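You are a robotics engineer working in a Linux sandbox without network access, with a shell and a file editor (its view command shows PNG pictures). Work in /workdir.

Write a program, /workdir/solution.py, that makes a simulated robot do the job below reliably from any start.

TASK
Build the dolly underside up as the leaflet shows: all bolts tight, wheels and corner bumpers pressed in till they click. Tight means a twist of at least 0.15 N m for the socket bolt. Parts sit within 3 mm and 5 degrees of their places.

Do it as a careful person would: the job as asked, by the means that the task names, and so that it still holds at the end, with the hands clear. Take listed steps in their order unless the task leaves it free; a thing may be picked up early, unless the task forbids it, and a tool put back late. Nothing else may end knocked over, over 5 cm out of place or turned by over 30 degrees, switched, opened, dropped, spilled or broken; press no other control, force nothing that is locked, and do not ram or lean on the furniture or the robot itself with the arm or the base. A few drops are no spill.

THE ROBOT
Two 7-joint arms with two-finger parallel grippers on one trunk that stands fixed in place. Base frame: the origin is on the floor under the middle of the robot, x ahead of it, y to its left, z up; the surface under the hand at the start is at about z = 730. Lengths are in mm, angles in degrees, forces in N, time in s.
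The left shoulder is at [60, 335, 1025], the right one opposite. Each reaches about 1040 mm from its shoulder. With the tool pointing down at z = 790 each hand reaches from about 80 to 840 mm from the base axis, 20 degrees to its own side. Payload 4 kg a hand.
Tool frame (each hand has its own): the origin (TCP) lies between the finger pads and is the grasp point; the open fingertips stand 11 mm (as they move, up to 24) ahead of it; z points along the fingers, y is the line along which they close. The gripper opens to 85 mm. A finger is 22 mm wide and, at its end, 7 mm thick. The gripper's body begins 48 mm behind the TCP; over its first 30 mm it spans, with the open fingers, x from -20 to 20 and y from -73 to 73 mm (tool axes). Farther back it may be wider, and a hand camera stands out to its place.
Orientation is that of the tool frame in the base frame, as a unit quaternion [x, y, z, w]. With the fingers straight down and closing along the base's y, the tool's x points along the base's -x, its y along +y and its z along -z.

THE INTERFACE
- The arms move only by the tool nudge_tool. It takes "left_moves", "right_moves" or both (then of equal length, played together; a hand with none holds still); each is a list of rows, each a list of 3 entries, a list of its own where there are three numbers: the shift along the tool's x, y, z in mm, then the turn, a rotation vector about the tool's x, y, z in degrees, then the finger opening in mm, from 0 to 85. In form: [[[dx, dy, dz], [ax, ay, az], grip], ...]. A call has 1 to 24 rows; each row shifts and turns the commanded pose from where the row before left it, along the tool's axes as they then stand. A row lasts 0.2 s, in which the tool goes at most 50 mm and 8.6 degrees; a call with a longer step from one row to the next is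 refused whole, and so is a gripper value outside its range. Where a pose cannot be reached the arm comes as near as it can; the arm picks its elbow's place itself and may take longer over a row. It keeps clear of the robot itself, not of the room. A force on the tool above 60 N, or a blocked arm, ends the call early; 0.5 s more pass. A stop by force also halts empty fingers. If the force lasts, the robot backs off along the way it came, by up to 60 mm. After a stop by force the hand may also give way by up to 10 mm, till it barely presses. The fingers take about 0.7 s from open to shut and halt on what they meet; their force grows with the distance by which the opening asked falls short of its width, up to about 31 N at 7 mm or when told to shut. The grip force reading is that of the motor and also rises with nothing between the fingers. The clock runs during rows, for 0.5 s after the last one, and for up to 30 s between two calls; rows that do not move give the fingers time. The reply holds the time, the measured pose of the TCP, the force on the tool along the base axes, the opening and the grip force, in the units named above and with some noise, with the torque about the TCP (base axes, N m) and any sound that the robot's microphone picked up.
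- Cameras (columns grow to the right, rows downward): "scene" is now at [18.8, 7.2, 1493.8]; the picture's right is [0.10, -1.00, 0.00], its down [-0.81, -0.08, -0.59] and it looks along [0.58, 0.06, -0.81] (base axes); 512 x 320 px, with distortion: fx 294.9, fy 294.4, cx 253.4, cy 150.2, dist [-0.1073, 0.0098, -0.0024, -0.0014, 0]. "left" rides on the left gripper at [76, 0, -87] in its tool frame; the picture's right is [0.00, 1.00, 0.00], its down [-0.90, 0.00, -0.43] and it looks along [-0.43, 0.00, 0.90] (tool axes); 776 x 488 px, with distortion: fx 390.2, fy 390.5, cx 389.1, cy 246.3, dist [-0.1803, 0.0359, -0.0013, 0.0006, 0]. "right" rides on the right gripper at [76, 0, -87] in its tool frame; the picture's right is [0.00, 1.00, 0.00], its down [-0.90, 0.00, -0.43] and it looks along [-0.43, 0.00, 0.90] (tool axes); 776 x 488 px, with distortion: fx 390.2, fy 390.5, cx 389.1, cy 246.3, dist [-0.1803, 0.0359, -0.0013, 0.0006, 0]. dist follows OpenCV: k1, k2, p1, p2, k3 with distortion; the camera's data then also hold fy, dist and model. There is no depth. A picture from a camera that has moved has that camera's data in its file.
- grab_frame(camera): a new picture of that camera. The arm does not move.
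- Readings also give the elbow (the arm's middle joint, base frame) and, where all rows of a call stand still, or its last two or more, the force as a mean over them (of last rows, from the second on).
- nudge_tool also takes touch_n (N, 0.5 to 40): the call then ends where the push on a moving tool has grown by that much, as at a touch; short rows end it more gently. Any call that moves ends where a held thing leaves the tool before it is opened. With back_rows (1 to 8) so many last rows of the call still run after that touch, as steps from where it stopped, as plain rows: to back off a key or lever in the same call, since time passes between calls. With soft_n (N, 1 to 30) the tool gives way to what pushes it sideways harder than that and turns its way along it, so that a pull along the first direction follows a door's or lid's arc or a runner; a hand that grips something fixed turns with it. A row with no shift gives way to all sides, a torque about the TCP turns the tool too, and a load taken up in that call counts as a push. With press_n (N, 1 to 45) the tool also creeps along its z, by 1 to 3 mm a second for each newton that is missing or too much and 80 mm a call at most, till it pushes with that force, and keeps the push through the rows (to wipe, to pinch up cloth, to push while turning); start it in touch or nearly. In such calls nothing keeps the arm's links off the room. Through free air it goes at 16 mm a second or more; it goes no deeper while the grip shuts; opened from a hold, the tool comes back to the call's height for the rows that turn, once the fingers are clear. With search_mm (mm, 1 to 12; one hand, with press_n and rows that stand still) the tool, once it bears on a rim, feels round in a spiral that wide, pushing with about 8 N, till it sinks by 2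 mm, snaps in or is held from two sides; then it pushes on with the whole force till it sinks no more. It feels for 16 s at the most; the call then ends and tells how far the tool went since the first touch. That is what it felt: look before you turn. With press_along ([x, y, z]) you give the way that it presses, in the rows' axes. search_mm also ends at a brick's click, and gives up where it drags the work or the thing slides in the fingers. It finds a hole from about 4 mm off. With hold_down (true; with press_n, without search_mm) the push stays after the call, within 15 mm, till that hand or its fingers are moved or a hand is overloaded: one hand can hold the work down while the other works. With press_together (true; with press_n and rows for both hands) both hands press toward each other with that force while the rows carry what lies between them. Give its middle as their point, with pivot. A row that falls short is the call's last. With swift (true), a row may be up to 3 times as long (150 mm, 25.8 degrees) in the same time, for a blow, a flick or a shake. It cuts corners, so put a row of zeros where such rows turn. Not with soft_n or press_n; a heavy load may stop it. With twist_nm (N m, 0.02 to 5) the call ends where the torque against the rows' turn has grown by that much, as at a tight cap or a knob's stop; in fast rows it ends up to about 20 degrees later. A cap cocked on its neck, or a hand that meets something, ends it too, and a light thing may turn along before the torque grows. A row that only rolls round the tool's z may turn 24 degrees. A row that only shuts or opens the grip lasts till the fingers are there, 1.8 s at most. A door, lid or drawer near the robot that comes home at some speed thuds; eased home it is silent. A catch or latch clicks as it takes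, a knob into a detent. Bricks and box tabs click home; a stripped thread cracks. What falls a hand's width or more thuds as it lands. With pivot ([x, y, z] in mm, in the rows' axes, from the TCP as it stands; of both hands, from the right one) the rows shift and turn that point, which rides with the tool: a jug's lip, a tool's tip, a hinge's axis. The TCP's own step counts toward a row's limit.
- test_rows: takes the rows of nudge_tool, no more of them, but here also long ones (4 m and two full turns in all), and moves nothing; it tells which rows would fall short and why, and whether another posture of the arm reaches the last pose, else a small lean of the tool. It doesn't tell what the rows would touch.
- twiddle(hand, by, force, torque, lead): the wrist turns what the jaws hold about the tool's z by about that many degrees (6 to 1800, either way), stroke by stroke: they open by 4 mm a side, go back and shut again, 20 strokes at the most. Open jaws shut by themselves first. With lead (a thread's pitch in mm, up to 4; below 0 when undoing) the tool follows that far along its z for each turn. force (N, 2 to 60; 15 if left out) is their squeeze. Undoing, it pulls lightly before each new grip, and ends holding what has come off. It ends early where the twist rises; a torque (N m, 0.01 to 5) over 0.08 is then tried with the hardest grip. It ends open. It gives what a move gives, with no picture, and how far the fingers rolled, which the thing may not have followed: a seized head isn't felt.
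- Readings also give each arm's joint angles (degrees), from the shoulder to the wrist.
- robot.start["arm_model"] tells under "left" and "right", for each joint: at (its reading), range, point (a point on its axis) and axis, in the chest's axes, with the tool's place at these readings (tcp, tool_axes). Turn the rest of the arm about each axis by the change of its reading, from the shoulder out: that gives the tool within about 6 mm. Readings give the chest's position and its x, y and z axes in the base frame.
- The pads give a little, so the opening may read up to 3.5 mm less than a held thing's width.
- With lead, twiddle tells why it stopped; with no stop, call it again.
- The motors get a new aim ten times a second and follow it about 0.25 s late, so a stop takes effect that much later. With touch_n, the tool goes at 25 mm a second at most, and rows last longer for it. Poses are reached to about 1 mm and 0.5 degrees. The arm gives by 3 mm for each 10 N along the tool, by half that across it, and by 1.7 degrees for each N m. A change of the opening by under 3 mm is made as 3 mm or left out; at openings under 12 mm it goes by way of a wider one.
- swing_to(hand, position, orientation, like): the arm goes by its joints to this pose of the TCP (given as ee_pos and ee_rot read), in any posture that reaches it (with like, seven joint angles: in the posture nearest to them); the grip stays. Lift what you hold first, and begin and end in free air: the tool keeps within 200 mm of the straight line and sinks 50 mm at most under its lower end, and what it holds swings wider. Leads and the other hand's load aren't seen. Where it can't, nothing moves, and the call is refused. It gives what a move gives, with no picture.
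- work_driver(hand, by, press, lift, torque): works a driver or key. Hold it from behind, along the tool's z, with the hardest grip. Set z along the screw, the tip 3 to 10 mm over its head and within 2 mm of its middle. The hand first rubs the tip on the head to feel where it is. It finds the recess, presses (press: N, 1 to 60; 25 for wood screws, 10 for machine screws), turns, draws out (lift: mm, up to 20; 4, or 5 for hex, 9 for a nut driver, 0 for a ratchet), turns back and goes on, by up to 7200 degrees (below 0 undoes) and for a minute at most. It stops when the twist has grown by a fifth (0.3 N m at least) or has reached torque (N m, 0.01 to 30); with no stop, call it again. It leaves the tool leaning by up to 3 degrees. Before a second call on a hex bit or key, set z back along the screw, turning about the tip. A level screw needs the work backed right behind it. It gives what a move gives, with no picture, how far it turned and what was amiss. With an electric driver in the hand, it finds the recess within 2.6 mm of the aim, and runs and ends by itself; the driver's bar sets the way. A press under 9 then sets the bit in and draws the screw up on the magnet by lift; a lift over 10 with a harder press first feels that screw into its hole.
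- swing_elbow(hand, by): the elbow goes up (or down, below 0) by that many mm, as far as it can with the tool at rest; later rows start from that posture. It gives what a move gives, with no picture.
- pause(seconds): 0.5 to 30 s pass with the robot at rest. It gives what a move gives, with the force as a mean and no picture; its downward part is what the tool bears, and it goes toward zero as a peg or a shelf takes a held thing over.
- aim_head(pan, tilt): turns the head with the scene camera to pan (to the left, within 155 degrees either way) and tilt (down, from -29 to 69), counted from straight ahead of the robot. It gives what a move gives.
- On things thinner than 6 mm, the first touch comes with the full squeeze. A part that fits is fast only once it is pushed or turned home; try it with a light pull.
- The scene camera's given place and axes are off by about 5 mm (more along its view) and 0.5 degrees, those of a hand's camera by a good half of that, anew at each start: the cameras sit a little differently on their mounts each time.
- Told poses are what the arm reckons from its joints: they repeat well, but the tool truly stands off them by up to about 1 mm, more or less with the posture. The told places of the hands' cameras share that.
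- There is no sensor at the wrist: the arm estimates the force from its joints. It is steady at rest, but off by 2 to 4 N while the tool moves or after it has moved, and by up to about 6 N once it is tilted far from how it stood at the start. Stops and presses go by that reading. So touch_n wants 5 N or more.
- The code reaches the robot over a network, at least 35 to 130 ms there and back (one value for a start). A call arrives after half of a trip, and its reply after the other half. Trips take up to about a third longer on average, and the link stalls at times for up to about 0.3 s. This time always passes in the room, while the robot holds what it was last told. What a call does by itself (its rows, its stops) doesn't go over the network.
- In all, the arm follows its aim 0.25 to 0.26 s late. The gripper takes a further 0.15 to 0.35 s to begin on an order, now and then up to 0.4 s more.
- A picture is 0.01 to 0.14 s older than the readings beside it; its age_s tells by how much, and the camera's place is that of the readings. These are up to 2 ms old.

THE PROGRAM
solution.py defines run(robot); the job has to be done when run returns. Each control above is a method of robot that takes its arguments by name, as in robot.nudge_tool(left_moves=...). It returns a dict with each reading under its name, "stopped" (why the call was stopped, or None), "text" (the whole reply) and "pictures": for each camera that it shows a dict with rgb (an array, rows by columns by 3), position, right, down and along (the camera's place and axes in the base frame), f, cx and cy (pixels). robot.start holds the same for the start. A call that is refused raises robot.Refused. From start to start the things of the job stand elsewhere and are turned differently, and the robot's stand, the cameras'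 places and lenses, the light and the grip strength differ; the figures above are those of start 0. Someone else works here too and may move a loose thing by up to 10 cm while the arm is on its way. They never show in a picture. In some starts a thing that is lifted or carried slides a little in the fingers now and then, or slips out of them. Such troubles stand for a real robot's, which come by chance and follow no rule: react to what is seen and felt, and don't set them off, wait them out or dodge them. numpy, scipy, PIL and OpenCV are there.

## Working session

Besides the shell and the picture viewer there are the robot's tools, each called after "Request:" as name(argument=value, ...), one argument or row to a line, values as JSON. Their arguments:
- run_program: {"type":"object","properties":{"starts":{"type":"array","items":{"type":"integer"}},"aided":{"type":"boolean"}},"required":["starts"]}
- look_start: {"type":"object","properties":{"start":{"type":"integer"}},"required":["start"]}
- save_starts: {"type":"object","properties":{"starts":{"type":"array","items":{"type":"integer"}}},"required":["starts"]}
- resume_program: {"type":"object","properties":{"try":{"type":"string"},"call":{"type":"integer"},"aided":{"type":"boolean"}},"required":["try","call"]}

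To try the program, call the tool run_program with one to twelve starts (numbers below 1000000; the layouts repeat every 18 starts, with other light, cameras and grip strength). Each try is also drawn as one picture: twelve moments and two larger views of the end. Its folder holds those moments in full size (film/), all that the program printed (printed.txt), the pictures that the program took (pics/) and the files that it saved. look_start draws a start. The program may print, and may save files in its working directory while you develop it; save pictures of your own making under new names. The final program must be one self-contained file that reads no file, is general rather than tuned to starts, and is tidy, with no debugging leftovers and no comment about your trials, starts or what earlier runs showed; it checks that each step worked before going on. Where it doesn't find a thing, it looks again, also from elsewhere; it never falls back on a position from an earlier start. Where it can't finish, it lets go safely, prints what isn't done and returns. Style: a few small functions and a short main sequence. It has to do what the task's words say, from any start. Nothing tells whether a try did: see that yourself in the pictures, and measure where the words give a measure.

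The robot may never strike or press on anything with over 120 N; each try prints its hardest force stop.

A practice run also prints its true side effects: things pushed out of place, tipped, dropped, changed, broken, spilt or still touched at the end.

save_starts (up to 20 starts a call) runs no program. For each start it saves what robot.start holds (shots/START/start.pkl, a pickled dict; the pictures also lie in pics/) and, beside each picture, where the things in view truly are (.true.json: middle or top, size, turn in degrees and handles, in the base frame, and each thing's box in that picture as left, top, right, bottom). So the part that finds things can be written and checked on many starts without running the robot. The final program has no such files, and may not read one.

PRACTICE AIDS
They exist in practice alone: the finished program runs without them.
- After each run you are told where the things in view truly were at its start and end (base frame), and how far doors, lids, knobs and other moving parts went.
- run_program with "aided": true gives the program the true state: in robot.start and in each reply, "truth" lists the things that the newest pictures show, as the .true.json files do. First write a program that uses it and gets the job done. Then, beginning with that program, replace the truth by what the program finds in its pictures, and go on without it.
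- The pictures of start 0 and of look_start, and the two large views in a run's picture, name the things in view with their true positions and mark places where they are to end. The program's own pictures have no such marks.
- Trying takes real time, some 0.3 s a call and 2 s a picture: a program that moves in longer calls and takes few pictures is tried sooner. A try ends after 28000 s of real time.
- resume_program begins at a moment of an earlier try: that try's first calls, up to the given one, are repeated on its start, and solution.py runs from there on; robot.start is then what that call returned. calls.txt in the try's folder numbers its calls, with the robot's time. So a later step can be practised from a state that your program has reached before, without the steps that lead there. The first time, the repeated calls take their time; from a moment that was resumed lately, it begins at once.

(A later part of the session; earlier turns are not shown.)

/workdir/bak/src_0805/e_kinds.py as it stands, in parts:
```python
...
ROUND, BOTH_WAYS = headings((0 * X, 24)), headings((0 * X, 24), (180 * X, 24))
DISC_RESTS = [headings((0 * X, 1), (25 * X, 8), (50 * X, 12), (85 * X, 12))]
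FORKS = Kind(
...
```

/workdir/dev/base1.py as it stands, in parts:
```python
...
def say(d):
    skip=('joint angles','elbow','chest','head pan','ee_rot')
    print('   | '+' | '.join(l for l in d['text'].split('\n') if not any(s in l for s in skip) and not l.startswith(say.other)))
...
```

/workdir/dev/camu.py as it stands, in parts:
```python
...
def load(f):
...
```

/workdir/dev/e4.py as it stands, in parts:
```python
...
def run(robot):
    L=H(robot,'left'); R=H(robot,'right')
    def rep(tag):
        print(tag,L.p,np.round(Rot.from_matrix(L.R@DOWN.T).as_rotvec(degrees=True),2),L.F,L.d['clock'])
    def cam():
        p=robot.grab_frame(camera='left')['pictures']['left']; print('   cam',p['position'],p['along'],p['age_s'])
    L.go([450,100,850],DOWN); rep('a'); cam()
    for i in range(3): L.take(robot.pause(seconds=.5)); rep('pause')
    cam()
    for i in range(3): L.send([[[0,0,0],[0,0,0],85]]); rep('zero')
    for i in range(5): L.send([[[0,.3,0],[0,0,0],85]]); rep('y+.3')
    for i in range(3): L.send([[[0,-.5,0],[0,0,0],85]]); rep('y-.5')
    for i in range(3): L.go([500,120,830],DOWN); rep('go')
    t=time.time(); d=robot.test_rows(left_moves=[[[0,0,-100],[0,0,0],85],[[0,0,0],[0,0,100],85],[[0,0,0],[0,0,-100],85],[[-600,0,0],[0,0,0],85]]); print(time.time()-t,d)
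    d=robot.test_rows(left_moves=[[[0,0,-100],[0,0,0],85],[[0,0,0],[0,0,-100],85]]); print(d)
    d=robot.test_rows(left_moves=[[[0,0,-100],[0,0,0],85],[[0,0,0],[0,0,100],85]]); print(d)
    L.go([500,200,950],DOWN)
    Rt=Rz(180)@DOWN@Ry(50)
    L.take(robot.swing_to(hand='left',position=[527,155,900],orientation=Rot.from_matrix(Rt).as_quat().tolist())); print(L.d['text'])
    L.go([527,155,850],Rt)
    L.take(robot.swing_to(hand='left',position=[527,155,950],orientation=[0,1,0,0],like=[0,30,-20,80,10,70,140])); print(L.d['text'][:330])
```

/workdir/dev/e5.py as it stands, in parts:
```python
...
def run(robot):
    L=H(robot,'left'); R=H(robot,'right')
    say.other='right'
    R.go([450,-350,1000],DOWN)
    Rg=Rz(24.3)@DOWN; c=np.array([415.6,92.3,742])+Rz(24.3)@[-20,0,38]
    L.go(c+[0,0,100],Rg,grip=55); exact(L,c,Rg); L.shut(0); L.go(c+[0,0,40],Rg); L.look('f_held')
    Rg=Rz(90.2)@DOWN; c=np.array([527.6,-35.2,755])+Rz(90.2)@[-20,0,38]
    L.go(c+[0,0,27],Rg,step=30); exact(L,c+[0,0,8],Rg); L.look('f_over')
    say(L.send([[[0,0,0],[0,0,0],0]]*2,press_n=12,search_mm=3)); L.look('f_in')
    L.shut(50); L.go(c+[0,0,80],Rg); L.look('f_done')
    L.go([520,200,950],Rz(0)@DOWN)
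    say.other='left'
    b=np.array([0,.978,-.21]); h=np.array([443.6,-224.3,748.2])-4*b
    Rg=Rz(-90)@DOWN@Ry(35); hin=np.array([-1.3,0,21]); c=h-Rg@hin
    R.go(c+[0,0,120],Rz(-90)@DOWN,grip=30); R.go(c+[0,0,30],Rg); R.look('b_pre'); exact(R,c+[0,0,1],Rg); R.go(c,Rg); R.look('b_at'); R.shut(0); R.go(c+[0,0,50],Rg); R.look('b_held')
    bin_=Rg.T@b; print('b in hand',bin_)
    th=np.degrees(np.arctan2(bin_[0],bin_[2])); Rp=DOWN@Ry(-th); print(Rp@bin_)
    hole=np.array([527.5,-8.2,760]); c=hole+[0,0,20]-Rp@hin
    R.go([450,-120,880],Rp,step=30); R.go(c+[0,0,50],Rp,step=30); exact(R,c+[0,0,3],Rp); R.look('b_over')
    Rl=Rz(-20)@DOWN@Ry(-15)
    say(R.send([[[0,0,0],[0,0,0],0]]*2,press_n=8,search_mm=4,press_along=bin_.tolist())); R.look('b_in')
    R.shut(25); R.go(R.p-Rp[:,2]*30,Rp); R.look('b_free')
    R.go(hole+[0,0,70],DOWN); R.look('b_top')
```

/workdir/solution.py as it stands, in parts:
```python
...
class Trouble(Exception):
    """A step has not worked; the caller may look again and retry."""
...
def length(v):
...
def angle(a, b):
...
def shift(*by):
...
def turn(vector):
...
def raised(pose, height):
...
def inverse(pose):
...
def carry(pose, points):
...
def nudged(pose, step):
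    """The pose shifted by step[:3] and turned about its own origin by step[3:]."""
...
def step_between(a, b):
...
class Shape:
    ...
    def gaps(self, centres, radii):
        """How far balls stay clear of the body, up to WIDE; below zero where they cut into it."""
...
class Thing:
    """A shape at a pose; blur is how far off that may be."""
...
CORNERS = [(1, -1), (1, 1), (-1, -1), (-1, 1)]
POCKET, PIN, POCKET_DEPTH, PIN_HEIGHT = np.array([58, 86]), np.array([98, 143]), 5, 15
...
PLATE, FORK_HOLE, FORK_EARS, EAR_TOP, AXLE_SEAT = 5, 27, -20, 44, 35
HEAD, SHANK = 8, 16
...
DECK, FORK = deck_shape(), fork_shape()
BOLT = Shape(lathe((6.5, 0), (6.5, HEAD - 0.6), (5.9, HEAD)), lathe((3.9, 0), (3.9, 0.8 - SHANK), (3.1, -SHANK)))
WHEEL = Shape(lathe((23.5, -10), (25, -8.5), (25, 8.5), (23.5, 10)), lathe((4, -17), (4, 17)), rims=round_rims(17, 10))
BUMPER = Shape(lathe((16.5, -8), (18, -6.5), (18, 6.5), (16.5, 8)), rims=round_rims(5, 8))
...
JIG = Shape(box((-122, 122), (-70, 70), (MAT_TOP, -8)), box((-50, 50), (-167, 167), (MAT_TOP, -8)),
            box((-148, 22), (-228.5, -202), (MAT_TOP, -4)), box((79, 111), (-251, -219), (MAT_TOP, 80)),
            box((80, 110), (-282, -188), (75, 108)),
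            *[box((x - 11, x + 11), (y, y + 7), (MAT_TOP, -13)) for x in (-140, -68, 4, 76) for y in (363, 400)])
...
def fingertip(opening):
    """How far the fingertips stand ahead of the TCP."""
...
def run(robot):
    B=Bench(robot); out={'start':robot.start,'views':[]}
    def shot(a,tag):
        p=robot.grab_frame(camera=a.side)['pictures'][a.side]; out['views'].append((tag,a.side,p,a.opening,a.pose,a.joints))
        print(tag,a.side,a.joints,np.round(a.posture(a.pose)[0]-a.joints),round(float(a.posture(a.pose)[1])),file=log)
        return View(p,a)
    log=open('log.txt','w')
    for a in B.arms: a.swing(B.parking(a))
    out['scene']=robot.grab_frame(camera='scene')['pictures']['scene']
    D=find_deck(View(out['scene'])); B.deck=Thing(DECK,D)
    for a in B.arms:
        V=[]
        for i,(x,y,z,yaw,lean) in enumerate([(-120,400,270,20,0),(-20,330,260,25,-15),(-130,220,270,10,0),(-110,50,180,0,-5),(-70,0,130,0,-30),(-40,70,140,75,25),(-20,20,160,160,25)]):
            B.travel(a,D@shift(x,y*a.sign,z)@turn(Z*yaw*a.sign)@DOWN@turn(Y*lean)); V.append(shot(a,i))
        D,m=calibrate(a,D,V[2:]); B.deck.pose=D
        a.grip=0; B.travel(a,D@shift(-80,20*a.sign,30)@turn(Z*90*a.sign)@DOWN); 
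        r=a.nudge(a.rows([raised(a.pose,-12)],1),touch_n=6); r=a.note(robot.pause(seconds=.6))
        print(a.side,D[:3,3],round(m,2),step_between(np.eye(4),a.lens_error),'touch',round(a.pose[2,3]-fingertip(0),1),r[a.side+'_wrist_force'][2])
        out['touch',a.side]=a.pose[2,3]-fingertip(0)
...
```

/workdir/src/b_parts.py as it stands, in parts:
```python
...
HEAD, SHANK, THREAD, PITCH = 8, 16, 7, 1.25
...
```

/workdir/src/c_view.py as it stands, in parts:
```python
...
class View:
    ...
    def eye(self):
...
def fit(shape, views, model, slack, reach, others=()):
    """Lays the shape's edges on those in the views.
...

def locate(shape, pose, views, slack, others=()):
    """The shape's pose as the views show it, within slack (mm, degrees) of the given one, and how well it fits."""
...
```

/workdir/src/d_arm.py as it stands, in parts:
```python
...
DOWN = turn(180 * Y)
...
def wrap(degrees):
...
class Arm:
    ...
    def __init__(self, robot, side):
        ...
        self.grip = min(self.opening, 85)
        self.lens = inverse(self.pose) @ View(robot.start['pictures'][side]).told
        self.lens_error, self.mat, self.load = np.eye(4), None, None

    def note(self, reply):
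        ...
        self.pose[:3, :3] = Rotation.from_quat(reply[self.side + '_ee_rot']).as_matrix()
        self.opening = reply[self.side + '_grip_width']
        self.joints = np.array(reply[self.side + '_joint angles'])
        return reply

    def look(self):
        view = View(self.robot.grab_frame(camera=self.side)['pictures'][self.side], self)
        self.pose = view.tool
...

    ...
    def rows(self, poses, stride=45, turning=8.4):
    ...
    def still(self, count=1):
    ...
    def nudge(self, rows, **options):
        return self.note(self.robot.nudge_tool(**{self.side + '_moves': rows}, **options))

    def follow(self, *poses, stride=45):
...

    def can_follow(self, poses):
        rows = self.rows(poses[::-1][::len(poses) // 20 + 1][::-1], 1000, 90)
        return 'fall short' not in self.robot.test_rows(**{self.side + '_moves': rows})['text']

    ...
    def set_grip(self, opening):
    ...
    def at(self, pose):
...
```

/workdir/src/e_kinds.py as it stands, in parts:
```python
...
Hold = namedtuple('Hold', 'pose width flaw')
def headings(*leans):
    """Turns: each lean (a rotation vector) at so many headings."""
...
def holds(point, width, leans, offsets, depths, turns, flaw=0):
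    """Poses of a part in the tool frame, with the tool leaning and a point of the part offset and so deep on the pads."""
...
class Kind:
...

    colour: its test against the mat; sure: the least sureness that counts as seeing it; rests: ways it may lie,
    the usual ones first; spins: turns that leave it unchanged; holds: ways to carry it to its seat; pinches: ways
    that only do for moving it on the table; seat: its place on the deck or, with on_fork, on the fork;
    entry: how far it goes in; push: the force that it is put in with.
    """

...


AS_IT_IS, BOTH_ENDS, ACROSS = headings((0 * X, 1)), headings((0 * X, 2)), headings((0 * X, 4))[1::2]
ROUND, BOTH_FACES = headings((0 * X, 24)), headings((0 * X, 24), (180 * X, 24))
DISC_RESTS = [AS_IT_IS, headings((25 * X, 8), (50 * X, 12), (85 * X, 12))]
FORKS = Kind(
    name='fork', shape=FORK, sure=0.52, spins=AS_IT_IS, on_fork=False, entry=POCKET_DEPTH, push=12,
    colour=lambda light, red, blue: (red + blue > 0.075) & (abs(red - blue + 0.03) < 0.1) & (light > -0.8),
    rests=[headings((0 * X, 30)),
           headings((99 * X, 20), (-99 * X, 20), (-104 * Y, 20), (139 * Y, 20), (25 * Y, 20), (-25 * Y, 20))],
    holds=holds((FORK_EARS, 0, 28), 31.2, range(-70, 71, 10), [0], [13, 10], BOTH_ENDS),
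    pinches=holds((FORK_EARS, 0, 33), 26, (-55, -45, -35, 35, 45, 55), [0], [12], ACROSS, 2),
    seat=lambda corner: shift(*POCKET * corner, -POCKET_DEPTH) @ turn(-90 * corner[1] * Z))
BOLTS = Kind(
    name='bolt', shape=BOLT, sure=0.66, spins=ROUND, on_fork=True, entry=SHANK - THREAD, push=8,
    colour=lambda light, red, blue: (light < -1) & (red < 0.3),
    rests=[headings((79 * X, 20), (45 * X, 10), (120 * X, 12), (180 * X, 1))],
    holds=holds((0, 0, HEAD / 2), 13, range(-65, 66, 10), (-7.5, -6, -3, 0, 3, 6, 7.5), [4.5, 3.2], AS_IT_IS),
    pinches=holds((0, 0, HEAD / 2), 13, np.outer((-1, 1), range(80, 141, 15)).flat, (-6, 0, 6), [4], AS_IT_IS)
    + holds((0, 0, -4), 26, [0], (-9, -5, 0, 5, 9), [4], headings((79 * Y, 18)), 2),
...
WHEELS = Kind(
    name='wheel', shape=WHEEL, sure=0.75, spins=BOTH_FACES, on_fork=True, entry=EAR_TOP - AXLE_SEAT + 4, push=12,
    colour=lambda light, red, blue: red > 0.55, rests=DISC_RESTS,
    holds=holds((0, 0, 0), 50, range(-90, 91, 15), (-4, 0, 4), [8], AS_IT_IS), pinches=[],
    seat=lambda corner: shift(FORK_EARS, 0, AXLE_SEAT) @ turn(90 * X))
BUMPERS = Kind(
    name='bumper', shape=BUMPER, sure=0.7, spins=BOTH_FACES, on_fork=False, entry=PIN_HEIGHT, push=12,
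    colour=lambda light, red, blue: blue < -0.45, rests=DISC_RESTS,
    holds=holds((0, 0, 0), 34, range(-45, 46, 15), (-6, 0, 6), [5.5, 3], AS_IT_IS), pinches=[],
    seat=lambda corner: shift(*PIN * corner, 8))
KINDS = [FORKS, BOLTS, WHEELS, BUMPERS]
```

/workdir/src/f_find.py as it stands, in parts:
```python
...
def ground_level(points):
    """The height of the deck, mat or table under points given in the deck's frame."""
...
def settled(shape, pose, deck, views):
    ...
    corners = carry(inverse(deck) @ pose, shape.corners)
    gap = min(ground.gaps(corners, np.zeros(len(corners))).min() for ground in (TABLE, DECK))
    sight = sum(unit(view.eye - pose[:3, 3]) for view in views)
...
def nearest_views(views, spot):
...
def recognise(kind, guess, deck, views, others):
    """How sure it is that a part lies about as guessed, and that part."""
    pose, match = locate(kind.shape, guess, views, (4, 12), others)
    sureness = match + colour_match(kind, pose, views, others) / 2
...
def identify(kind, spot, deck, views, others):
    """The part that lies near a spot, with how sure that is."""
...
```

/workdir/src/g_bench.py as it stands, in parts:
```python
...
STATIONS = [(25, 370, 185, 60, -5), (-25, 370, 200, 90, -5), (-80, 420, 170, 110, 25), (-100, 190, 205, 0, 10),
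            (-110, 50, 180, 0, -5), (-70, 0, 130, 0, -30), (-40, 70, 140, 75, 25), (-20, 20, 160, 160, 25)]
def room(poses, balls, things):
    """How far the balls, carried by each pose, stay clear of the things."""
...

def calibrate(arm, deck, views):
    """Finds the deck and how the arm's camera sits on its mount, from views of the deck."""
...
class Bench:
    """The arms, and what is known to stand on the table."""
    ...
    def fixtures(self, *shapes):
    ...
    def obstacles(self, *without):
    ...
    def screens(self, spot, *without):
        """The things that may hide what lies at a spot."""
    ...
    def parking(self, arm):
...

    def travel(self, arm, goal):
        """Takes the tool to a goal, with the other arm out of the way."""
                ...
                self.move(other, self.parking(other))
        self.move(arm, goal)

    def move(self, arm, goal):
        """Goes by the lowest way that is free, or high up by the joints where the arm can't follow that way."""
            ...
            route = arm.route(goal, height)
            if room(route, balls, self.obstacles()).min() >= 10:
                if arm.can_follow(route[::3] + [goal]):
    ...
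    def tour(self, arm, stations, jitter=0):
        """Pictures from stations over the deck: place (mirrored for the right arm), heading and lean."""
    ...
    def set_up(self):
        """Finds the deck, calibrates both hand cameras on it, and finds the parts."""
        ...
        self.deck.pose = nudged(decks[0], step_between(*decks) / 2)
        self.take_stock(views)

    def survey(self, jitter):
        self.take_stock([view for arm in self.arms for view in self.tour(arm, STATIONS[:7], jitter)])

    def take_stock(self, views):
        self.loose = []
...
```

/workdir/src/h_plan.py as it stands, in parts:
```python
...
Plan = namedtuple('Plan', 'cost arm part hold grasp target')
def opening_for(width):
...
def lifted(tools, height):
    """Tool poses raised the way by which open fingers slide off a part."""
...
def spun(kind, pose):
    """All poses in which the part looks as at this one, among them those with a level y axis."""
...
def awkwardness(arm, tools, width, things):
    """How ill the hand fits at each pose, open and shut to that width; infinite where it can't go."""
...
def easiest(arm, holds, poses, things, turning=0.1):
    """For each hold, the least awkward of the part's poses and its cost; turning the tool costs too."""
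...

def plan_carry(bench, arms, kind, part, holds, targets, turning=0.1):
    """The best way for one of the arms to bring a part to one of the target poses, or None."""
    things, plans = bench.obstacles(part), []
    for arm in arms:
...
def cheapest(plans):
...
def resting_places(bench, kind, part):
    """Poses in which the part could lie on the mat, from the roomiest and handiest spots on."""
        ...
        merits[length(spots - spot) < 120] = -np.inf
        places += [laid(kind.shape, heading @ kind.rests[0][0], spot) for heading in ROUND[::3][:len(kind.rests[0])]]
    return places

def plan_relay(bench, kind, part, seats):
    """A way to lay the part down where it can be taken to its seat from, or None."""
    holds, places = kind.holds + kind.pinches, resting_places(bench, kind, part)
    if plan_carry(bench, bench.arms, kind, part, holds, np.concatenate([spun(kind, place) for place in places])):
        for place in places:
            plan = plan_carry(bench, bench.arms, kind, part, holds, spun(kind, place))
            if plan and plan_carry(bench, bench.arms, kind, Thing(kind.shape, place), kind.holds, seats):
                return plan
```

```bash
cd /workdir && python - <<'E'
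def sub(f,a,b):
    s=open(f).read(); assert s.count(a)==1,(f,a,s.count(a)); open(f,'w').write(s.replace(a,b))
f='src/e_kinds.py'
sub(f,"DISC_RESTS = [AS_IT_IS, headings((25 * X, 8), (50 * X, 12), (85 * X, 12))]","DISC_RESTS = [headings((0 * X, 1), (25 * X, 8), (50 * X, 12), (85 * X, 12))]")
sub(f,"BOTH_ENDS),\n    pinches=holds(","BOTH_ENDS)\n    + holds(")
sub(f,"[4.5, 3.2], AS_IT_IS),\n    pinches=holds(","[4.5, 3.2], AS_IT_IS)\n    + holds(")
s=open(f).read().replace(", pinches=[],",",").replace('''holds: ways to carry it to its seat; pinches: ways
    that only do for moving it on the table; seat: its place on the deck or, with on_fork, on the fork;
    entry: how far it goes in; push: the force that it is put in with.''','''holds: ways to grip it; seat: its place on the deck
    or, with on_fork, on the fork; entry: how far it goes in; push: the force that it is put in with; play: how far
    it may stop short of its seat when it is let go.''')
s=s.replace("entry=POCKET_DEPTH, push=12,","entry=POCKET_DEPTH, push=12, play=2,").replace("entry=SHANK - THREAD, push=8,","entry=SHANK - THREAD, push=8, play=2.5,")
s=s.replace("entry=EAR_TOP - AXLE_SEAT + 4, push=12,","entry=EAR_TOP - AXLE_SEAT + 4, push=12, play=8,").replace("entry=PIN_HEIGHT, push=12,","entry=PIN_HEIGHT, push=16, play=8,")
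open(f,'w').write(s)
f='src/h_plan.py'
sub(f,"def plan_carry(bench, arms, kind, part, holds, targets, turning=0.1):","def plan_carry(bench, arms, kind, part, targets, turning=0.1):")
sub(f,"things, plans = bench.obstacles(part), []","things, holds, plans = bench.obstacles(part), kind.holds, []")
s=open(f).read(); i=s.index('def plan_relay')
open(f,'w').write(s[:i]+'''def plan_relay(bench, kind, part, seats):
    """A way to lay the part down where it can be taken to its seat from, or None."""
    places = resting_places(bench, kind, part)
    if plan_carry(bench, bench.arms, kind, part, np.concatenate([spun(kind, place) for place in places])):
        for place in places:
            plan = plan_carry(bench, bench.arms, kind, part, spun(kind, place))
            if plan and plan_carry(bench, bench.arms, kind, Thing(kind.shape, place), seats):
                return plan


def overhead(bench, point, opening, leans, things):
    """The arm and tool pose that best bring the fingertips onto a point from above."""
    turns = [turn(lean * Y) for lean in leans]
    tools = shift(point) @ (ROUND[:, None] @ DOWN @ turns).reshape(-1, 4, 4) @ shift(-fingertip(opening) * Z)
    costs = np.array([awkwardness(arm, tools, opening, things) + length((tools - arm.pose)[:, :3, :3].reshape(-1, 9)) / 5
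                      + 0.5 * arm.at(bench.parking(arm)) for arm in bench.arms])
    if not np.isfinite(costs.min()):
        raise Trouble('no hand can get over that place')
    side, best = np.unravel_index(costs.argmin(), costs.shape)
    return bench.arms[side], tools[best]
''')
sub(f,"for heading in ROUND[::3][:len(kind.rests[0])]]","for heading in ROUND[::3]]")
sub('src/f_find.py',"    gap = min(ground.gaps(","    gap = 0.5 + min(ground.gaps(")
f='src/c_view.py'
s=open(f).read(); i=s.index('def locate')
open(f,'w').write(s[:i]+'''def locate(shape, pose, views, slack, others=(), axes=np.eye(4)):
    """The shape's pose as the views show it, and how well it fits.

    slack tells how far that may be from the given pose: in mm along, and in degrees about, the axes.
    """
    middle = inverse(axes) @ pose @ shift(shape.middle)

    def model(step, _):
        return axes @ nudged(middle, step) @ shift(-shape.middle)

    step, match = fit(shape, views, model, slack, min(max(slack[:3]) + max(slack[3:]) / 10, 8), others)
    return model(step, None), match
''')
sub('src/f_find.py',"views, (4, 12), others)","views, (4, 4, 4, 12, 12, 12), others)")
sub('src/d_arm.py','''    def can_follow(''','''    def feel(self, goal, force=10):
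        """Goes gently toward a goal till something pushes back, and tells how far short it is left."""
        self.nudge(self.rows([goal], 4)[:23] + self.still(), touch_n=force)
        return length(step_between(self.pose, goal)[:3])

    def press(self, force, **options):
        """Presses straight down, and tells whether something clicked."""
        reply = self.nudge(self.still(2), press_n=force, press_along=(-self.pose[2, :3]).tolist(), **options)
        return 'click' in reply['text']

    def can_follow(''')
f='src/g_bench.py'
s=open(f).read(); i=s.index('    def take_stock')
open(f,'w').write(s[:i]+'''    def seated(self, kind, corner, views):
        """The part's pose if the views show it in its seat, home or not yet, else None."""
        seat, fitted = self.seat(kind, corner), self.fitted.get((kind, corner))
        others, found = self.screens(seat[:3, 3], fitted), []
        for height in {BOLTS: (0, -THREAD / 2, -THREAD), FORKS: (0,)}.get(kind, (0, 4)):
            pose, match = locate(kind.shape, raised(seat, height), views, (1.5, 1.5, 1.5, 3, 3, 3), others)
            miss = step_between(raised(seat, height), pose)
            if match > 0.35 and length(miss[:2]) < 2.5 and abs(miss[2]) < 3 and length(miss[3:]) < 8:
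                found.append((match, pose))
        return max(found, key=lambda entry: entry[0], default=(0, None))[1]

    def take_stock(self, views):
        self.loose = []
        for kind in (WHEELS, BUMPERS, FORKS, BOLTS):
            missing = sum((kind, corner) not in self.fitted for corner in CORNERS)
            if missing:
                self.loose += search(kind, missing, self.deck.pose, views, self.fixtures(JIG, DECK) + self.parts())
''')
E
cat > src/i_steps.py <<'E'


# ---------------------------------------------------------------- handling the parts

TIGHT, SNAP = 0.25, 38


def look_over(bench, arm, tool, width, backs):
    """Pictures of what lies ahead of a tool pose: one from each (side, back) offset, raised as far as need be."""
    views, arm.grip = [], opening_for(width)
    for side, back in backs:
        back = min(back / -tool[2, 2], back + 50)
        poses = np.array([raised(tool @ shift(-10, y, -back), up) for up in (0, 20, 50, 90) for y in (side, -side)])
        costs = awkwardness(arm, poses, width, bench.obstacles()) + np.arange(len(poses)) // 2
        if np.isfinite(costs.min()):
            bench.travel(arm, poses[costs.argmin()])
            views.append(bench.look(arm))
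    return views


def examine(bench, arm, kind, part, tool, width):
    """Looks at a loose part from close by, and corrects where it is known to lie."""
    views, deck = look_over(bench, arm, tool, width, [(45, 70), (0, 45)]), bench.deck.pose
    others, spot = bench.screens(part.middle, part), carry(inverse(deck), part.middle)
    found = [identify(kind, carry(deck, (*spot[:2], ground_level(spot))), deck, views, others)]
    if views:
        found.append(recognise(kind, part.pose, deck, views, others))
    sureness, seen = max(found, key=lambda entry: entry[0])
    if sureness < kind.sure:
        raise Trouble(f'the {kind.name} is not where it was')
    part.pose = seen.pose


def choose(bench, kind, seats):
    """A plan for the handiest part of a kind: to its seat if possible, else to a better place on the mat."""
    parts = [part for part in bench.loose if part.shape is kind.shape]
    parts = [part for part in parts if ground_level(carry(inverse(bench.deck.pose), part.middle)) == 0] or parts
    plan = cheapest(plan_carry(bench, bench.arms, kind, part, seats) for part in parts)
    for part in parts:
        if not plan:
            arm, tool = overhead(bench, part.middle + 50 * Z, 40, (0, 25, -25), bench.obstacles(part))
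            examine(bench, arm, kind, part, raised(tool, -45), 40)
            plan = plan_carry(bench, bench.arms, kind, part, seats) or plan_relay(bench, kind, part, seats)
    if not plan:
        raise Trouble(f'no {kind.name} can be got at')
    return plan


def pick(bench, plan):
    arm = plan.arm
    arm.grip = opening_for(plan.hold.width)
    bench.travel(arm, lifted(plan.grasp, 40), plan.part)
    if arm.feel(lifted(plan.grasp, 10)) > 4 or arm.feel(plan.grasp) > 3:
        raise Trouble('the fingers met something on the way down')
    miss = (inverse(arm.pose) @ plan.grasp)[:3, 3] * (1, 0, 1)
    arm.set_grip(0)
    if arm.opening < 4:
        raise Trouble('the fingers closed on nothing')
    bench.loose.remove(plan.part)
    arm.load = Thing(plan.part.shape, shift(miss) @ plan.hold.pose)
    if arm.feel(raised(arm.pose, 20), 20) > 6 or arm.opening < 4:
        raise Trouble('the part did not come up')


def let_go(arm):
    arm.set_grip(min(opening_for(arm.opening + 1), 85))
    arm.load = None
    arm.follow(lifted(arm.pose, 40))


def lay_down(bench, arm, target):
    release = target @ inverse(arm.load.pose)
    bench.travel(arm, raised(release, 30))
    arm.feel(release, 8)
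    bench.loose.append(Thing(arm.load.shape, arm.pose @ arm.load.pose))
    let_go(arm)


def fetch(bench, kind, corner):
    """Gets a part of that kind into a hand, held so that it can be put into its seat."""
    seats = spun(kind, bench.seat(kind, corner))
    for _ in range(6):
        draft = choose(bench, kind, seats)
        examine(bench, draft.arm, kind, draft.part, draft.grasp, draft.hold.width)
        plan = plan_carry(bench, [draft.arm], kind, draft.part, spun(kind, draft.target), 4)
        if plan:
            pick(bench, plan)
            if length(plan.target[:3, 3] - seats[0, :3, 3]) < 1:
                return plan
            lay_down(bench, plan.arm, plan.target)
    raise Trouble(f'no {kind.name} could be picked up')


def take_aim(bench, plan, kind, corner):
    """From a look just above the seat, the tool pose that puts the part into it."""
    arm, base = plan.arm, bench.base(kind, corner)
    for _ in range(3):
        hover = raised(plan.target @ inverse(arm.load.pose), kind.entry + 15)
        bench.travel(arm, hover)
        view = bench.look(arm)
        if abs(arm.opening - plan.hold.width) > 3.5:
            raise Trouble(f'the {kind.name} is not held as it should be')
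        held, match = locate(kind.shape, arm.pose @ arm.load.pose, [view], (2.5, 0.5, 2.5, 1.5, 8, 1.5), axes=arm.pose)
        if match < 0.3:
            raise Trouble(f'the {kind.name} is not seen in the hand')
        arm.load.pose = inverse(arm.pose) @ held
        others = bench.screens(held[:3, 3], base) + [Thing(kind.shape, held)]
        seen, _ = locate(base.shape, base.pose, [view], (1.5, 1.5, 0.5, 0.2, 0.2, 0.5), others)
        release = seen @ inverse(base.pose) @ plan.target @ inverse(arm.load.pose)
        if arm.at(raised(release, kind.entry + 15)):
            return release
    raise Trouble(f'the {kind.name} keeps shifting in the hand')


def put_in(bench, plan, kind, corner):
    """Lowers the part into its seat, feeling round for it if need be, and tells whether it clicked."""
    arm = plan.arm
    for search in (3, 5):
        release = take_aim(bench, plan, kind, corner)
        arm.follow(raised(release, kind.entry + 9))
        arm.feel(raised(release, kind.entry + 2))
        for options in ({}, {'search_mm': search}):
            clicked = arm.press(kind.push, **options)
            if arm.pose[2, 3] - release[2, 3] < kind.play and arm.opening > 4:
                bench.fitted[kind, corner] = Thing(kind.shape, bench.seat(kind, corner))
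                let_go(arm)
                return clicked
        arm.follow(raised(arm.pose, 15))
    raise Trouble(f'the {kind.name} does not go in')


def press_on(bench, part, force):
    """Presses on a part with shut fingers; tells how far above its seat it then stands and whether it clicked."""
    top = np.r_[part.middle[:2], carry(part.pose, part.shape.corners)[:, 2].max()]
    arm, tool = overhead(bench, top, 0, [0], bench.obstacles(part))
    arm.grip = 0
    bench.travel(arm, raised(tool, 25))
    arm.feel(raised(tool, 10))
    clicked = arm.press(force)
    proud = arm.pose[2, 3] - tool[2, 3]
    arm.follow(raised(tool, 25))
    return arm, proud, clicked


def tighten(bench, corner):
    """Turns a bolt that stands in its hole till its head is down and takes the full twist."""
    bolt = bench.fitted[BOLTS, corner]
    plate = bench.seat(BOLTS, corner)[:3, 3] - THREAD * Z
    arm, tool = overhead(bench, plate + 3 * Z, 13, [0], bench.obstacles(bolt))
    for _ in range(7):
        seen = bench.seated(BOLTS, corner, look_over(bench, arm, tool, 13, [(40, 45), (0, 25)]))
        if seen is None:
            raise Trouble('the bolt is not in its hole')
        left = np.clip(seen[2, 3] - plate[2], 0, THREAD)
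        grip = shift(*(carry(seen, HEAD / 2 * Z) - plate)[:2], min(left, 4) - 1) @ tool
        bench.travel(arm, raised(grip, 20), bolt)
        if arm.feel(raised(grip, 8)) > 4 or arm.feel(grip) > 3:
            raise Trouble('the fingers do not get round the bolt')
        reply = arm.note(bench.robot.twiddle(hand=arm.side, by=1800, force=20, torque=TIGHT, lead=PITCH))
        arm.grip = opening_for(13)
        arm.follow(raised(arm.pose, 25))
        if 'torque' in (reply['stopped'] or ''):
            bolt.pose = raised(bench.seat(BOLTS, corner), -THREAD)
            if press_on(bench, bolt, 8)[1] < 2:
                return arm
    raise Trouble('the bolt does not get tight')


def click_home(bench, kind, corner):
    for force in (SNAP, 45):
        arm, proud, clicked = press_on(bench, bench.fitted[kind, corner], force)
        if abs(proud) < 2.5 and (clicked or force > SNAP):
            return arm
    raise Trouble(f'the {kind.name} does not click home')


def install(bench, kind, corner):
    """Brings one part to its seat, makes it fast, and checks it."""
    arm, clicked = None, False
    if (kind, corner) not in bench.fitted:
        plan = fetch(bench, kind, corner)
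        arm, clicked = plan.arm, put_in(bench, plan, kind, corner)
    if kind is BOLTS:
        tighten(bench, corner)
    elif kind is not FORKS and not clicked:
        click_home(bench, kind, corner)
    elif arm:
        if bench.seated(kind, corner, look_over(bench, arm, raised(arm.pose, -40), plan.hold.width, [(0, 45)])) is None:
            raise Trouble(f'the {kind.name} is not in its seat')
    bench.done.add((kind, corner))


def free_hands(bench):
    """Lays down whatever a hand still holds, and takes both hands away."""
    for arm in bench.arms:
        if arm.load and arm.opening > 4:
            kind = next(kind for kind in KINDS if kind.shape is arm.load.shape)
            part = Thing(kind.shape, arm.pose @ arm.load.pose)
            places = np.concatenate([spun(kind, place) for place in resting_places(bench, kind, part)])
            targets, _ = easiest(arm, [Hold(arm.load.pose, arm.opening, 0)], places, bench.obstacles())
            lay_down(bench, arm, targets[0])
        elif not arm.at(bench.parking(arm)):
            let_go(arm)
    for arm in bench.arms:
        bench.move(arm, bench.parking(arm))


def recover(bench, kind, corner, jitter):
    """After a failed step: empties the hands, and finds out anew what lies where."""
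    free_hands(bench)
    views = bench.survey(jitter)
    if bench.seated(kind, corner, nearest_views(views, bench.seat(kind, corner)[:3, 3])) is None:
        bench.fitted.pop((kind, corner), None)
    else:
        bench.fitted[kind, corner] = Thing(kind.shape, bench.seat(kind, corner))
    bench.take_stock(views)


def build(bench):
    for kind, corner in itertools.product(KINDS, CORNERS):
        for attempt in range(6):
            try:
                if attempt:
                    recover(bench, kind, corner, 25 * (attempt % 3 - 1))
                install(bench, kind, corner)
                break
            except Trouble as trouble:
                print(f'{kind.name} at corner {corner}: {trouble}')
        else:
            return


def run(robot):
    bench = Bench(robot)
    try:
        bench.set_up()
        build(bench)
        free_hands(bench)
    except Trouble as trouble:
        print('Stopped:', trouble)
    undone = [f'{kind.name} at corner {corner}' for kind in KINDS for corner in CORNERS if (kind, corner) not in bench.done]
    print('Not done: ' + ', '.join(undone) if undone else 'The dolly is built.')
E
python - <<'E'
def sub(f,a,b):
    s=open(f).read(); assert s.count(a)==1,(f,a,s.count(a)); open(f,'w').write(s.replace(a,b))
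f='/workdir/src/g_bench.py'
sub(f,'''    def travel(self, arm, goal):''','''    def travel(self, arm, goal, *near):''')
sub(f,'''        self.move(arm, goal)

    def move(self, arm, goal):''','''        self.move(arm, goal, *near)

    def move(self, arm, goal, *near):''')
sub(f,"room(route, balls, self.obstacles()).min() >= 10","room(route, balls, self.obstacles(*near)).min() >= 10 and room(route, balls, near).min() >= 4")
sub(f,'''        self.take_stock([view for arm in self.arms for view in self.tour(arm, STATIONS[:7], jitter)])''','''        return [view for arm in self.arms for view in self.tour(arm, STATIONS[:7], jitter)]''')
E
cat > dev/wrap.py <<'E'


# ======== development wrapper
import pickle, time, os, traceback, types
np.set_printoptions(precision=1, suppress=True, linewidth=200)
_L = types.SimpleNamespace(f=None, n=0, clock=0, depth=0, bench=None, rec=None)
def log(*a):
    print(f'[{_L.n} {_L.clock:.0f}]' + ' ' * _L.depth, *a, file=_L.f, flush=True)
def _p(T): return f'{T[:3,3]}'
class Spy:
    def __init__(s, robot): s.r, s.start, s.Refused = robot, robot.start, robot.Refused
    def __getattr__(s, name):
        def call(**k):
            _L.n += 1
            try: d = getattr(s.r, name)(**k)
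            except s.Refused as e:
                log('REFUSED', name, e)
                if _L.rec: pickle.dump((name, k, str(e)), _L.rec); _L.rec.flush()
                raise
            if _L.rec:
                c = dict(d); c['pictures'] = {a: {x: y for x, y in b.items() if x != 'rgb'} for a, b in d.get('pictures', {}).items()}
                pickle.dump((name, k, c), _L.rec); _L.rec.flush()
            _L.clock = d.get('clock', _L.clock)
            side = k.get('hand') or ('left' if 'left_moves' in k else 'right')
            skip = ('clock', 'left_', 'right_', 'left joints', 'right joints', 'chest', 'head pan')
            extra = ' | '.join(l for l in d['text'].split('\n') if l and not l.startswith(skip)).replace('the commanded pose now lies on the row\'s line, as far along as the tool got', '')
            if name == 'test_rows':
                if 'fall short' in d['text']: log('test_rows', d['text'][:200].replace('\n', ' '))
            elif name != 'grab_frame' and (extra or name != 'nudge_tool' or 'press_n' in k):
                log(name, side, {a: b for a, b in k.items() if a in ('press_n', 'search_mm', 'touch_n', 'by')}, d[side + '_ee_pos'], 'F', d[side + '_wrist_force'], 'w', d[side + '_grip_width'], extra)
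            return d
        return call
def _nm(x):
    if isinstance(x, Kind): return x.name
    if isinstance(x, Arm): return x.side
    if isinstance(x, Plan): return f'Plan({x.arm.side} {x.cost:.1f} at {x.part.middle} tilt {angle(x.grasp[:3,2],-Z):.0f}>{angle((x.target@inverse(x.hold.pose))[:3,2],-Z):.0f} w{x.hold.width} hold {x.hold.pose[:3,3]} to {_p(x.target)})'
    if isinstance(x, Thing): return f'{x.middle}/{angle(x.pose[:3,2],Z):.0f}'
    if isinstance(x, np.ndarray): return _p(x) if x.shape == (4, 4) else ''
    if isinstance(x, (float, np.floating)): return f'{x:.2f}'
    if isinstance(x, tuple): return '(' + ','.join(map(_nm, x)) + ')'
    return str(x) if isinstance(x, (int, bool, str, type(None), np.bool_)) else ''
def _trace(owner, name, enter=True):
    f = owner[name] if isinstance(owner, dict) else getattr(owner, name)
    def g(*a, **k):
        if name == 'install': _dump(a[0])
        if enter: log('>', name, *filter(None, map(_nm, a)))
        _L.depth += 1
        try: r = f(*a, **k)
        except Trouble as t:
            if not getattr(t, 'told', 0): log('TROUBLE', t); t.told = 1
            raise
        finally: _L.depth -= 1
        if name == 'examine': log('<', name, _nm(a[3]))
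        elif name == 'take_stock': log('stock', ' '.join(next(k.name[:2] for k in KINDS if k.shape is p.shape) + _nm(p) for p in a[0].loose))
        elif name == 'pick': log('<', name, 'w', a[1].arm.opening, 'miss', a[1].arm.load.pose[:3,3] - a[1].hold.pose[:3,3])
        elif name == 'calibrate': log('<', name, _nm(r), step_between(np.eye(4), a[0].lens_error))
        elif r is not None or not enter: log('<', name, _nm(r))
        return r
    if isinstance(owner, dict): owner[name] = g
    else: setattr(owner, name, g)
for _n in 'install examine pick lay_down put_in tighten click_home recover press_on take_aim'.split():
    if _n in globals(): _trace(globals(), _n)
for _n in 'choose calibrate identify'.split(): _trace(globals(), _n, False)
for _n in 'take_stock seated'.split(): _trace(Bench, _n, False)
_locate = locate
def locate(shape, pose, views, slack, others=(), axes=np.eye(4)):
    p, m = _locate(shape, pose, views, slack, others, axes)
    if slack[0] < 4: log('locate', {FORK: 'fork', BOLT: 'bolt', WHEEL: 'wheel', BUMPER: 'bumper', DECK: 'deck'}[shape], f'{m:.2f}', step_between(inverse(axes) @ pose @ shift(shape.middle), inverse(axes) @ p @ shift(shape.middle)))
    return p, m
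def _dump(b):
    _L.bench = b; nm = lambda t: next(k.name for k in KINDS if k.shape is t.shape)
    if _L.rec: pickle.dump(dict(deck=b.deck.pose, loose=[(nm(t), t.pose) for t in b.loose], fitted={(k.name, c): t.pose for (k, c), t in b.fitted.items()},
        done={(k.name, c) for k, c in b.done}, arms=[(a.lens, a.lens_error, a.mat, a.grip) for a in b.arms], start=b.robot.start if _L.n < 90 else None), open(f'state{_L.n}.pkl', 'wb'))
_run = run
def run(robot):
    _L.f = open('log.txt', 'w'); _L.rec = open('rec.pkl', 'wb'); pickle.dump(robot.start, _L.rec)
    t = time.time()
    try: _run(Spy(robot))
    except Exception: traceback.print_exc(file=_L.f); _L.f.flush(); print(traceback.format_exc()[-600:])
    print(f'clock {_L.clock:.0f} calls {_L.n} cpu {time.process_time():.0f} real {time.time()-t:.0f}')
E
cat > dev/mk.sh <<'E'
#!/bin/bash
cd /workdir; cat src/*.py dev/wrap.py $@ > solution.py; python -c "import solution"
E
chmod +x dev/mk.sh; cat > dev/only.py <<'E'
def build(bench):
    c=CORNERS[0]
    for kind,corner in [(FORKS,CORNERS[0]),(FORKS,CORNERS[3]),(WHEELS,CORNERS[0]),(WHEELS,CORNERS[3]),(BUMPERS,CORNERS[0]),(BUMPERS,CORNERS[3]),(FORKS,CORNERS[2]),(BOLTS,CORNERS[2])]:
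        try: install(bench,kind,corner)
        except Trouble as t: print(kind.name,corner,t); recover(bench,kind,corner,0)
E
dev/mk.sh dev/only.py
```

```text
(no output)
```

Request:
run_program(
  starts=[0,3],
)

```text
start 0: the program ran to its end; ended at 253 s after 179 calls; force stops 0; side effects: none; picture: runs/013_start0/film.png
truly, at the start (base frame, mm): castor fork middle [415.0, 92.0, 764.0], turned 24.0 degrees; castor fork middle [373.0, 207.0, 764.0], turned -92.0 degrees; castor fork middle [680.0, 336.0, 764.0], turned -165.0 degrees; castor fork middle [773.0, 322.0, 752.0], turned 87.0 degrees; socket bolt middle [510.0, -406.0, 741.0], turned -141.0 degrees; castor wheel middle [692.0, 465.0, 759.0], turned 12.0 degrees; corner bumper middle [385.0, -217.0, 750.0], turned 158.0 degrees; socket bolt middle [503.0, -329.0, 747.0], turned 99.0 degrees; castor wheel middle [518.0, 484.0, 759.0], turned 113.0 degrees; corner bumper middle [382.0, -31.0, 750.0], turned -9.0 degrees; socket bolt middle [399.0, -311.0, 747.0], turned 3.0 degrees; castor wheel middle [449.0, 289.0, 759.0], turned 3.0 degrees; corner bumper middle [608.0, -296.0, 750.0], turned 159.0 degrees; socket bolt middle [443.0, -220.0, 747.0], turned 39.0 degrees; castor wheel middle [374.0, 294.0, 759.0], turned -54.0 degrees; corner bumper middle [394.0, -130.0, 750.0], turned 83.0 degrees
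truly, at the end (base frame, mm): castor fork middle [643.0, -36.0, 777.0], turned 90.0 degrees; castor fork middle [421.0, 185.0, 764.0], turned -91.0 degrees; castor fork middle [680.0, 336.0, 764.0], turned -165.0 degrees; castor fork middle [773.0, 322.0, 752.0], turned 87.0 degrees; socket bolt middle [509.0, -406.0, 741.0], turned -144.0 degrees; castor wheel middle [692.0, 465.0, 759.0], turned 12.0 degrees; corner bumper middle [385.0, -217.0, 750.0], turned 158.0 degrees; socket bolt middle [503.0, -329.0, 747.0], turned 99.0 degrees; castor wheel middle [643.0, -55.0, 789.0], turned 91.0 degrees; corner bumper middle [382.0, -31.0, 750.0], turned -9.0 degrees; socket bolt middle [399.0, -311.0, 747.0], turned 3.0 degrees; castor wheel middle [449.0, 289.0, 759.0], turned 3.0 degrees; corner bumper middle [608.0, -296.0, 750.0], turned 159.0 degrees; socket bolt middle [443.0, -220.0, 747.0], turned 39.0 degrees; castor wheel middle [374.0, 294.0, 759.0], turned -54.0 degrees; corner bumper middle [394.0, -130.0, 750.0], turned 83.0 degrees
fork (-1, 1) stopped in row 5 (right hand): the held thing left the tool; the commanded pose is now the measured one
*a, **k)
             ~^^^^^^^^^
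  File "solution.py", line 1162, in install
    plan = fetch(bench, kind, corner)
  File "solution.py", line 1062, in fetch
    seats = spun(kind, bench.seat(kind, corner))
                       ~~~~~~~~~~^^^^^^^^^^^^^^
  File "solution.py", line 795, in seat
    return self.base(kind, corner).pose @ kind.seat(corner)
           ~~~~~~~~~^^^^^^^^^^^^^^
  File "solution.py", line 792, in base
    return self.fitted[FORKS, corner] if kind.on_fork else self.deck
           ~~~~~~~~~~~^^^^^^^^^^^^^^^
KeyError: (<<run_path>.Kind object at 0x7f3c3fec1010>, (-1, 1))

clock 253 calls 179 cpu 37 real 244

start 3: the program ran to its end; ended at 918 s after 445 calls; force stops 0; side effects: none; picture: runs/013_start3/film.png
truly, at the start (base frame, mm): castor fork middle [364.0, -29.0, 764.0], turned 143.0 degrees; castor fork middle [393.0, 255.0, 764.0], turned -32.0 degrees; castor fork middle [632.0, 223.0, 764.0], turned 14.0 degrees; castor fork middle [642.0, 300.0, 764.0], turned 165.0 degrees; socket bolt middle [358.0, -108.0, 747.0], turned 43.0 degrees; castor wheel middle [340.0, 460.0, 749.0], turned -16.0 degrees; corner bumper middle [381.0, -455.0, 748.0], turned 119.0 degrees; socket bolt middle [374.0, -386.0, 747.0], turned 98.0 degrees; castor wheel middle [442.0, 462.0, 754.0], turned 107.0 degrees; corner bumper middle [366.0, -322.0, 750.0], turned 101.0 degrees; socket bolt middle [348.0, 61.0, 747.0], turned 175.0 degrees; castor wheel middle [548.0, 460.0, 749.0], turned 93.0 degrees; corner bumper middle [589.0, -434.0, 750.0], turned -51.0 degrees; socket bolt middle [345.0, -274.0, 747.0], turned 175.0 degrees; castor wheel middle [690.0, 416.0, 749.0], turned -2.0 degrees; corner bumper middle [518.0, -403.0, 750.0], turned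 -132.0 degrees
truly, at the end (base frame, mm): castor fork middle [366.0, -58.0, 764.0], turned 141.0 degrees; castor fork middle [594.0, -86.0, 777.0], turned 90.0 degrees; castor fork middle [477.0, 85.0, 777.0], turned -90.0 degrees; castor fork middle [478.0, -87.0, 777.0], turned 90.0 degrees; socket bolt middle [358.0, -108.0, 747.0], turned 43.0 degrees; castor wheel middle [340.0, 462.0, 748.0], turned -16.0 degrees; corner bumper middle [381.0, -457.0, 747.0], turned 115.0 degrees; socket bolt middle [374.0, -386.0, 747.0], turned 98.0 degrees; castor wheel middle [594.0, -105.0, 789.0], turned -90.0 degrees; corner bumper middle [366.0, -322.0, 750.0], turned 101.0 degrees; socket bolt middle [477.0, -60.0, 756.0], turned 21.0 degrees; castor wheel middle [476.0, 104.0, 789.0], turned -90.0 degrees; corner bumper middle [633.0, -143.0, 769.0], turned -78.0 degrees; socket bolt middle [346.0, -274.0, 747.0], turned 175.0 degrees; castor wheel middle [692.0, 416.0, 748.0], turned -2.0 degrees; corner bumper middle [437.0, 142.0, 769.0], turned -166.0 degrees
bolt (-1, -1) the bolt does not get tight
Not done: fork at corner (1, 1), bolt at corner (1, -1), bolt at corner (1, 1), bolt at corner (-1, -1), bolt at corner (-1, 1), wheel at corner (1, 1), wheel at corner (-1, -1), bumper at corner (1, 1), bumper at corner (-1, -1)
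clock 918 calls 445 cpu 49 real 975
```

```bash
cd /workdir && wc -l solution.py; cut -c1-260 runs/013_start0/log.txt | grep -v "identify" | head -120
```

```text
1308 solution.py
[1 4] swing_to left {} [399.7, 499.9, 1030.0] F [0.1, 0.8, -1.7] w 85.3 
[2 7] swing_to right {} [399.9, -500.4, 1029.7] F [0.5, 1.4, 0.5] w 85.3 
[27 32] < calibrate ([585.4  50.7 760.1],0.64) [-0.   0.3 -3.  -0.2 -0.  -0.2]
[54 65] < calibrate ([584.7  50.6 760. ],0.66) [ 3.2  2.2  1.  -0.3  0.1 -0.4]
[54 65] stock wh[692.8 466.7 758.5]/2 wh[517.9 485.4 758.3]/1 wh[373.  294.8 758.5]/2 wh[448.9 290.  758.4]/1 bu[ 394.6 -130.6  749.7]/1 bu[ 607.9 -295.2  752.3]/9 bu[382.2 -31.4 750.1]/2 bu[ 385.5 -217.5  750. ]/2 fo[679.6 337.  763.8]/0 fo[773.3 323.7 752.4]
[54 65] > install fork (1,-1)
[54 65]  < choose Plan(right 2.3 at [415.8  92.1 764.1] tilt 1>0 w31.2 hold [20.   0.  38.3] to [643.3 -35.2 755.1])
[54 65]  > examine right fork [415.8  92.1 764.1]/1 [397.8  83.9 780.7] 31.20
[60 84]  < examine [415.8  92.7 764.3]/1
[60 84]  > pick Plan(right 2.3 at [415.8  92.7 764.3] tilt 1>0 w31.2 hold [20.   0.  38.3] to [643.3 -35.2 755.1])
[66 95]  < pick w 31.0 miss [-0.8  0.  -0.1]
[66 95]  > put_in Plan(right 2.3 at [415.8  92.7 764.3] tilt 1>0 w31.2 hold [20.   0.  38.3] to [643.3 -35.2 755.1]) fork (1,-1)
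[66 95]   > take_aim Plan(right 2.3 at [415.8  92.7 764.3] tilt 1>0 w31.2 hold [20.   0.  38.3] to [643.3 -35.2 755.1]) fork (1,-1)
[69 99]    locate fork 0.59 [-0.8  0.2  0.6  0.1  1.1 -0.2]
[69 99]    locate deck 0.74 [-0.1 -0.1 -0.   0.1  0.1  0. ]
[69 99]   < take_aim [643.1 -53.3 793.9]
[72 102]   nudge_tool right {'press_n': 12} [643.4, -53.8, 794.0] F [-1.0, -2.2, 3.4] w 31.0 
[74 105]  < put_in False
[77 106]   locate fork 0.72 [-0.   0.2 -0.4 -0.2  0.3  0.3]
[77 106]  < seated [643.1 -35.1 754.7]
[77 106] > install fork (-1,1)
[77 106]  < choose Plan(right 2.4 at [372.9 206.3 764.5] tilt 12>10 w31.2 hold [-24.6   0.   34.4] to [526.8 136.5 755. ])
[77 106]  > examine right fork [372.9 206.3 764.5]/2 [373.7 224.1 781.1] 31.20
[83 111]  < examine [373.1 206.7 764.3]/2
[83 111]  > pick Plan(right 2.4 at [373.1 206.7 764.3] tilt 12>10 w31.2 hold [-24.6   0.   34.4] to [526.8 136.5 755. ])
[89 122]  < pick w 31.0 miss [0.1 0.  0.1]
[89 122]  > put_in Plan(right 2.4 at [373.1 206.7 764.3] tilt 12>10 w31.2 hold [-24.6   0.   34.4] to [526.8 136.5 755. ]) fork (-1,1)
[89 122]   > take_aim Plan(right 2.4 at [373.1 206.7 764.3] tilt 12>10 w31.2 hold [-24.6   0.   34.4] to [526.8 136.5 755. ]) fork (-1,1)
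[91 124]    nudge_tool right {} [509.2, 162.8, 827.3] F [-1.1, 1.4, 1.5] w 0.0 stopped in row 5 (right hand): the held thing left the tool; the commanded pose is now the measured one
[91 124]    TROUBLE stopped in row 5 (right hand): the held thing left the tool; the commanded pose is now the measured one
[91 124] > recover fork (-1,1) 0
[141 180]   locate fork 0.21 [-0.7 -1.   0.3  2.1 -2.4  0.3]
[141 180]  < seated None
[141 180]  stock wh[692.6 466.5 758.5]/1 wh[517.8 485.3 758.3]/1 wh[373.4 295.  758.4]/2 wh[449.1 290.2 758.4]/1 bu[ 394.5 -130.4  750.2]/3 bu[ 607.8 -295.2  752.5]/10 bu[382.1 -31.5 749.9]/2 bu[ 385.4 -217.5  750.1]/2 fo[679.7 336.7 763.5]/0 fo[772.9 323.7 75
[141 180] > install wheel (1,-1)
[141 180]  < choose Plan(left 4.3 at [517.8 485.3 758.3] tilt 44>45 w50 hold [ 0.   0.  12.7] to [643.3 -55.2 790.1])
[141 180]  > examine left wheel [517.8 485.3 758.3]/1 [515.6 493.8 767.4] 50
[149 208]  < examine [518.5 483.4 758.3]/1
[149 208]  > pick Plan(left 4.3 at [518.5 483.4 758.3] tilt 46>45 w50 hold [ 0.   0.  12.7] to [643.3 -55.2 790.1])
[155 218]  < pick w 50.0 miss [ 0.5  0.  -0.1]
[155 218]  > put_in Plan(left 4.3 at [518.5 483.4 758.3] tilt 46>45 w50 hold [ 0.   0.  12.7] to [643.3 -55.2 790.1]) wheel (1,-1)
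[155 218]   > take_aim Plan(left 4.3 at [518.5 483.4 758.3] tilt 46>45 w50 hold [ 0.   0.  12.7] to [643.3 -55.2 790.1]) wheel (1,-1)
[159 226]    locate wheel 0.49 [ 0.2  0.1 -2.1  0.5 -4.9  0.8]
[159 226]    locate fork 0.45 [-0.3  0.4  0.9  0.1 -0.3 -0.4]
[162 227]    locate wheel 0.56 [ 0.1  0.1  0.2 -0.1  1.2  0.1]
[162 227]    locate fork 0.44 [-0.8  0.1  1.4 -0.1 -0.4 -0.7]
[162 227]   < take_aim [635.5 -55.1 800. ]
[165 231]   nudge_tool left {'press_n': 12} [635.2, -55.0, 803.3] F [1.7, -2.0, -2.1] w 49.7 
[167 233]  < put_in False
[167 233]  > click_home wheel (1,-1)
[167 233]   > press_on [643.3 -55.2 790.1]/90 38
[173 246]    nudge_tool right {'press_n': 38} [643.8, -55.4, 837.8] F [0.1, -0.3, 2.0] w 0.0 
[174 247]   < press_on (right,-1.40,False)
[174 247]   > press_on [643.3 -55.2 790.1]/90 45
[178 252]    nudge_tool right {'press_n': 45} [643.5, -55.4, 837.6] F [-0.9, 0.1, 0.2] w 0.0 
[179 253]   < press_on (right,-1.60,False)
[179 253]  < click_home right
[179 253] > install wheel (-1,1)
Traceback (most recent call last):
  File "solution.py", line 1301, in run
    try: _run(Spy(robot))
         ~~~~^^^^^^^^^^^^
  File "solution.py", line 1218, in run
    build(bench)
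    ~~~~~^^^^^^^
  File "solution.py", line 1307, in build
    try: install(bench,kind,corner)
         ~~~~~~~^^^^^^^^^^^^^^^^^^^
  File "solution.py", line 1271, in g
    try: r = f(*a, **k)
             ~^^^^^^^^^
  File "solution.py", line 1162, in install
    plan = fetch(bench, kind, corner)
  File "solution.py", line 1062, in fetch
    seats = spun(kind, bench.seat(kind, corner))
                       ~~~~~~~~~~^^^^^^^^^^^^^^
  File "solution.py", line 795, in seat
    return self.base(kind, corner).pose @ kind.seat(corner)
           ~~~~~~~~~^^^^^^^^^^^^^^
  File "solution.py", line 792, in base
    return self.fitted[FORKS, corner] if kind.on_fork else self.deck
           ~~~~~~~~~~~^^^^^^^^^^^^^^^
KeyError: (<<run_path>.Kind object at 0x7f3c3fec1010>, (-1, 1))
```

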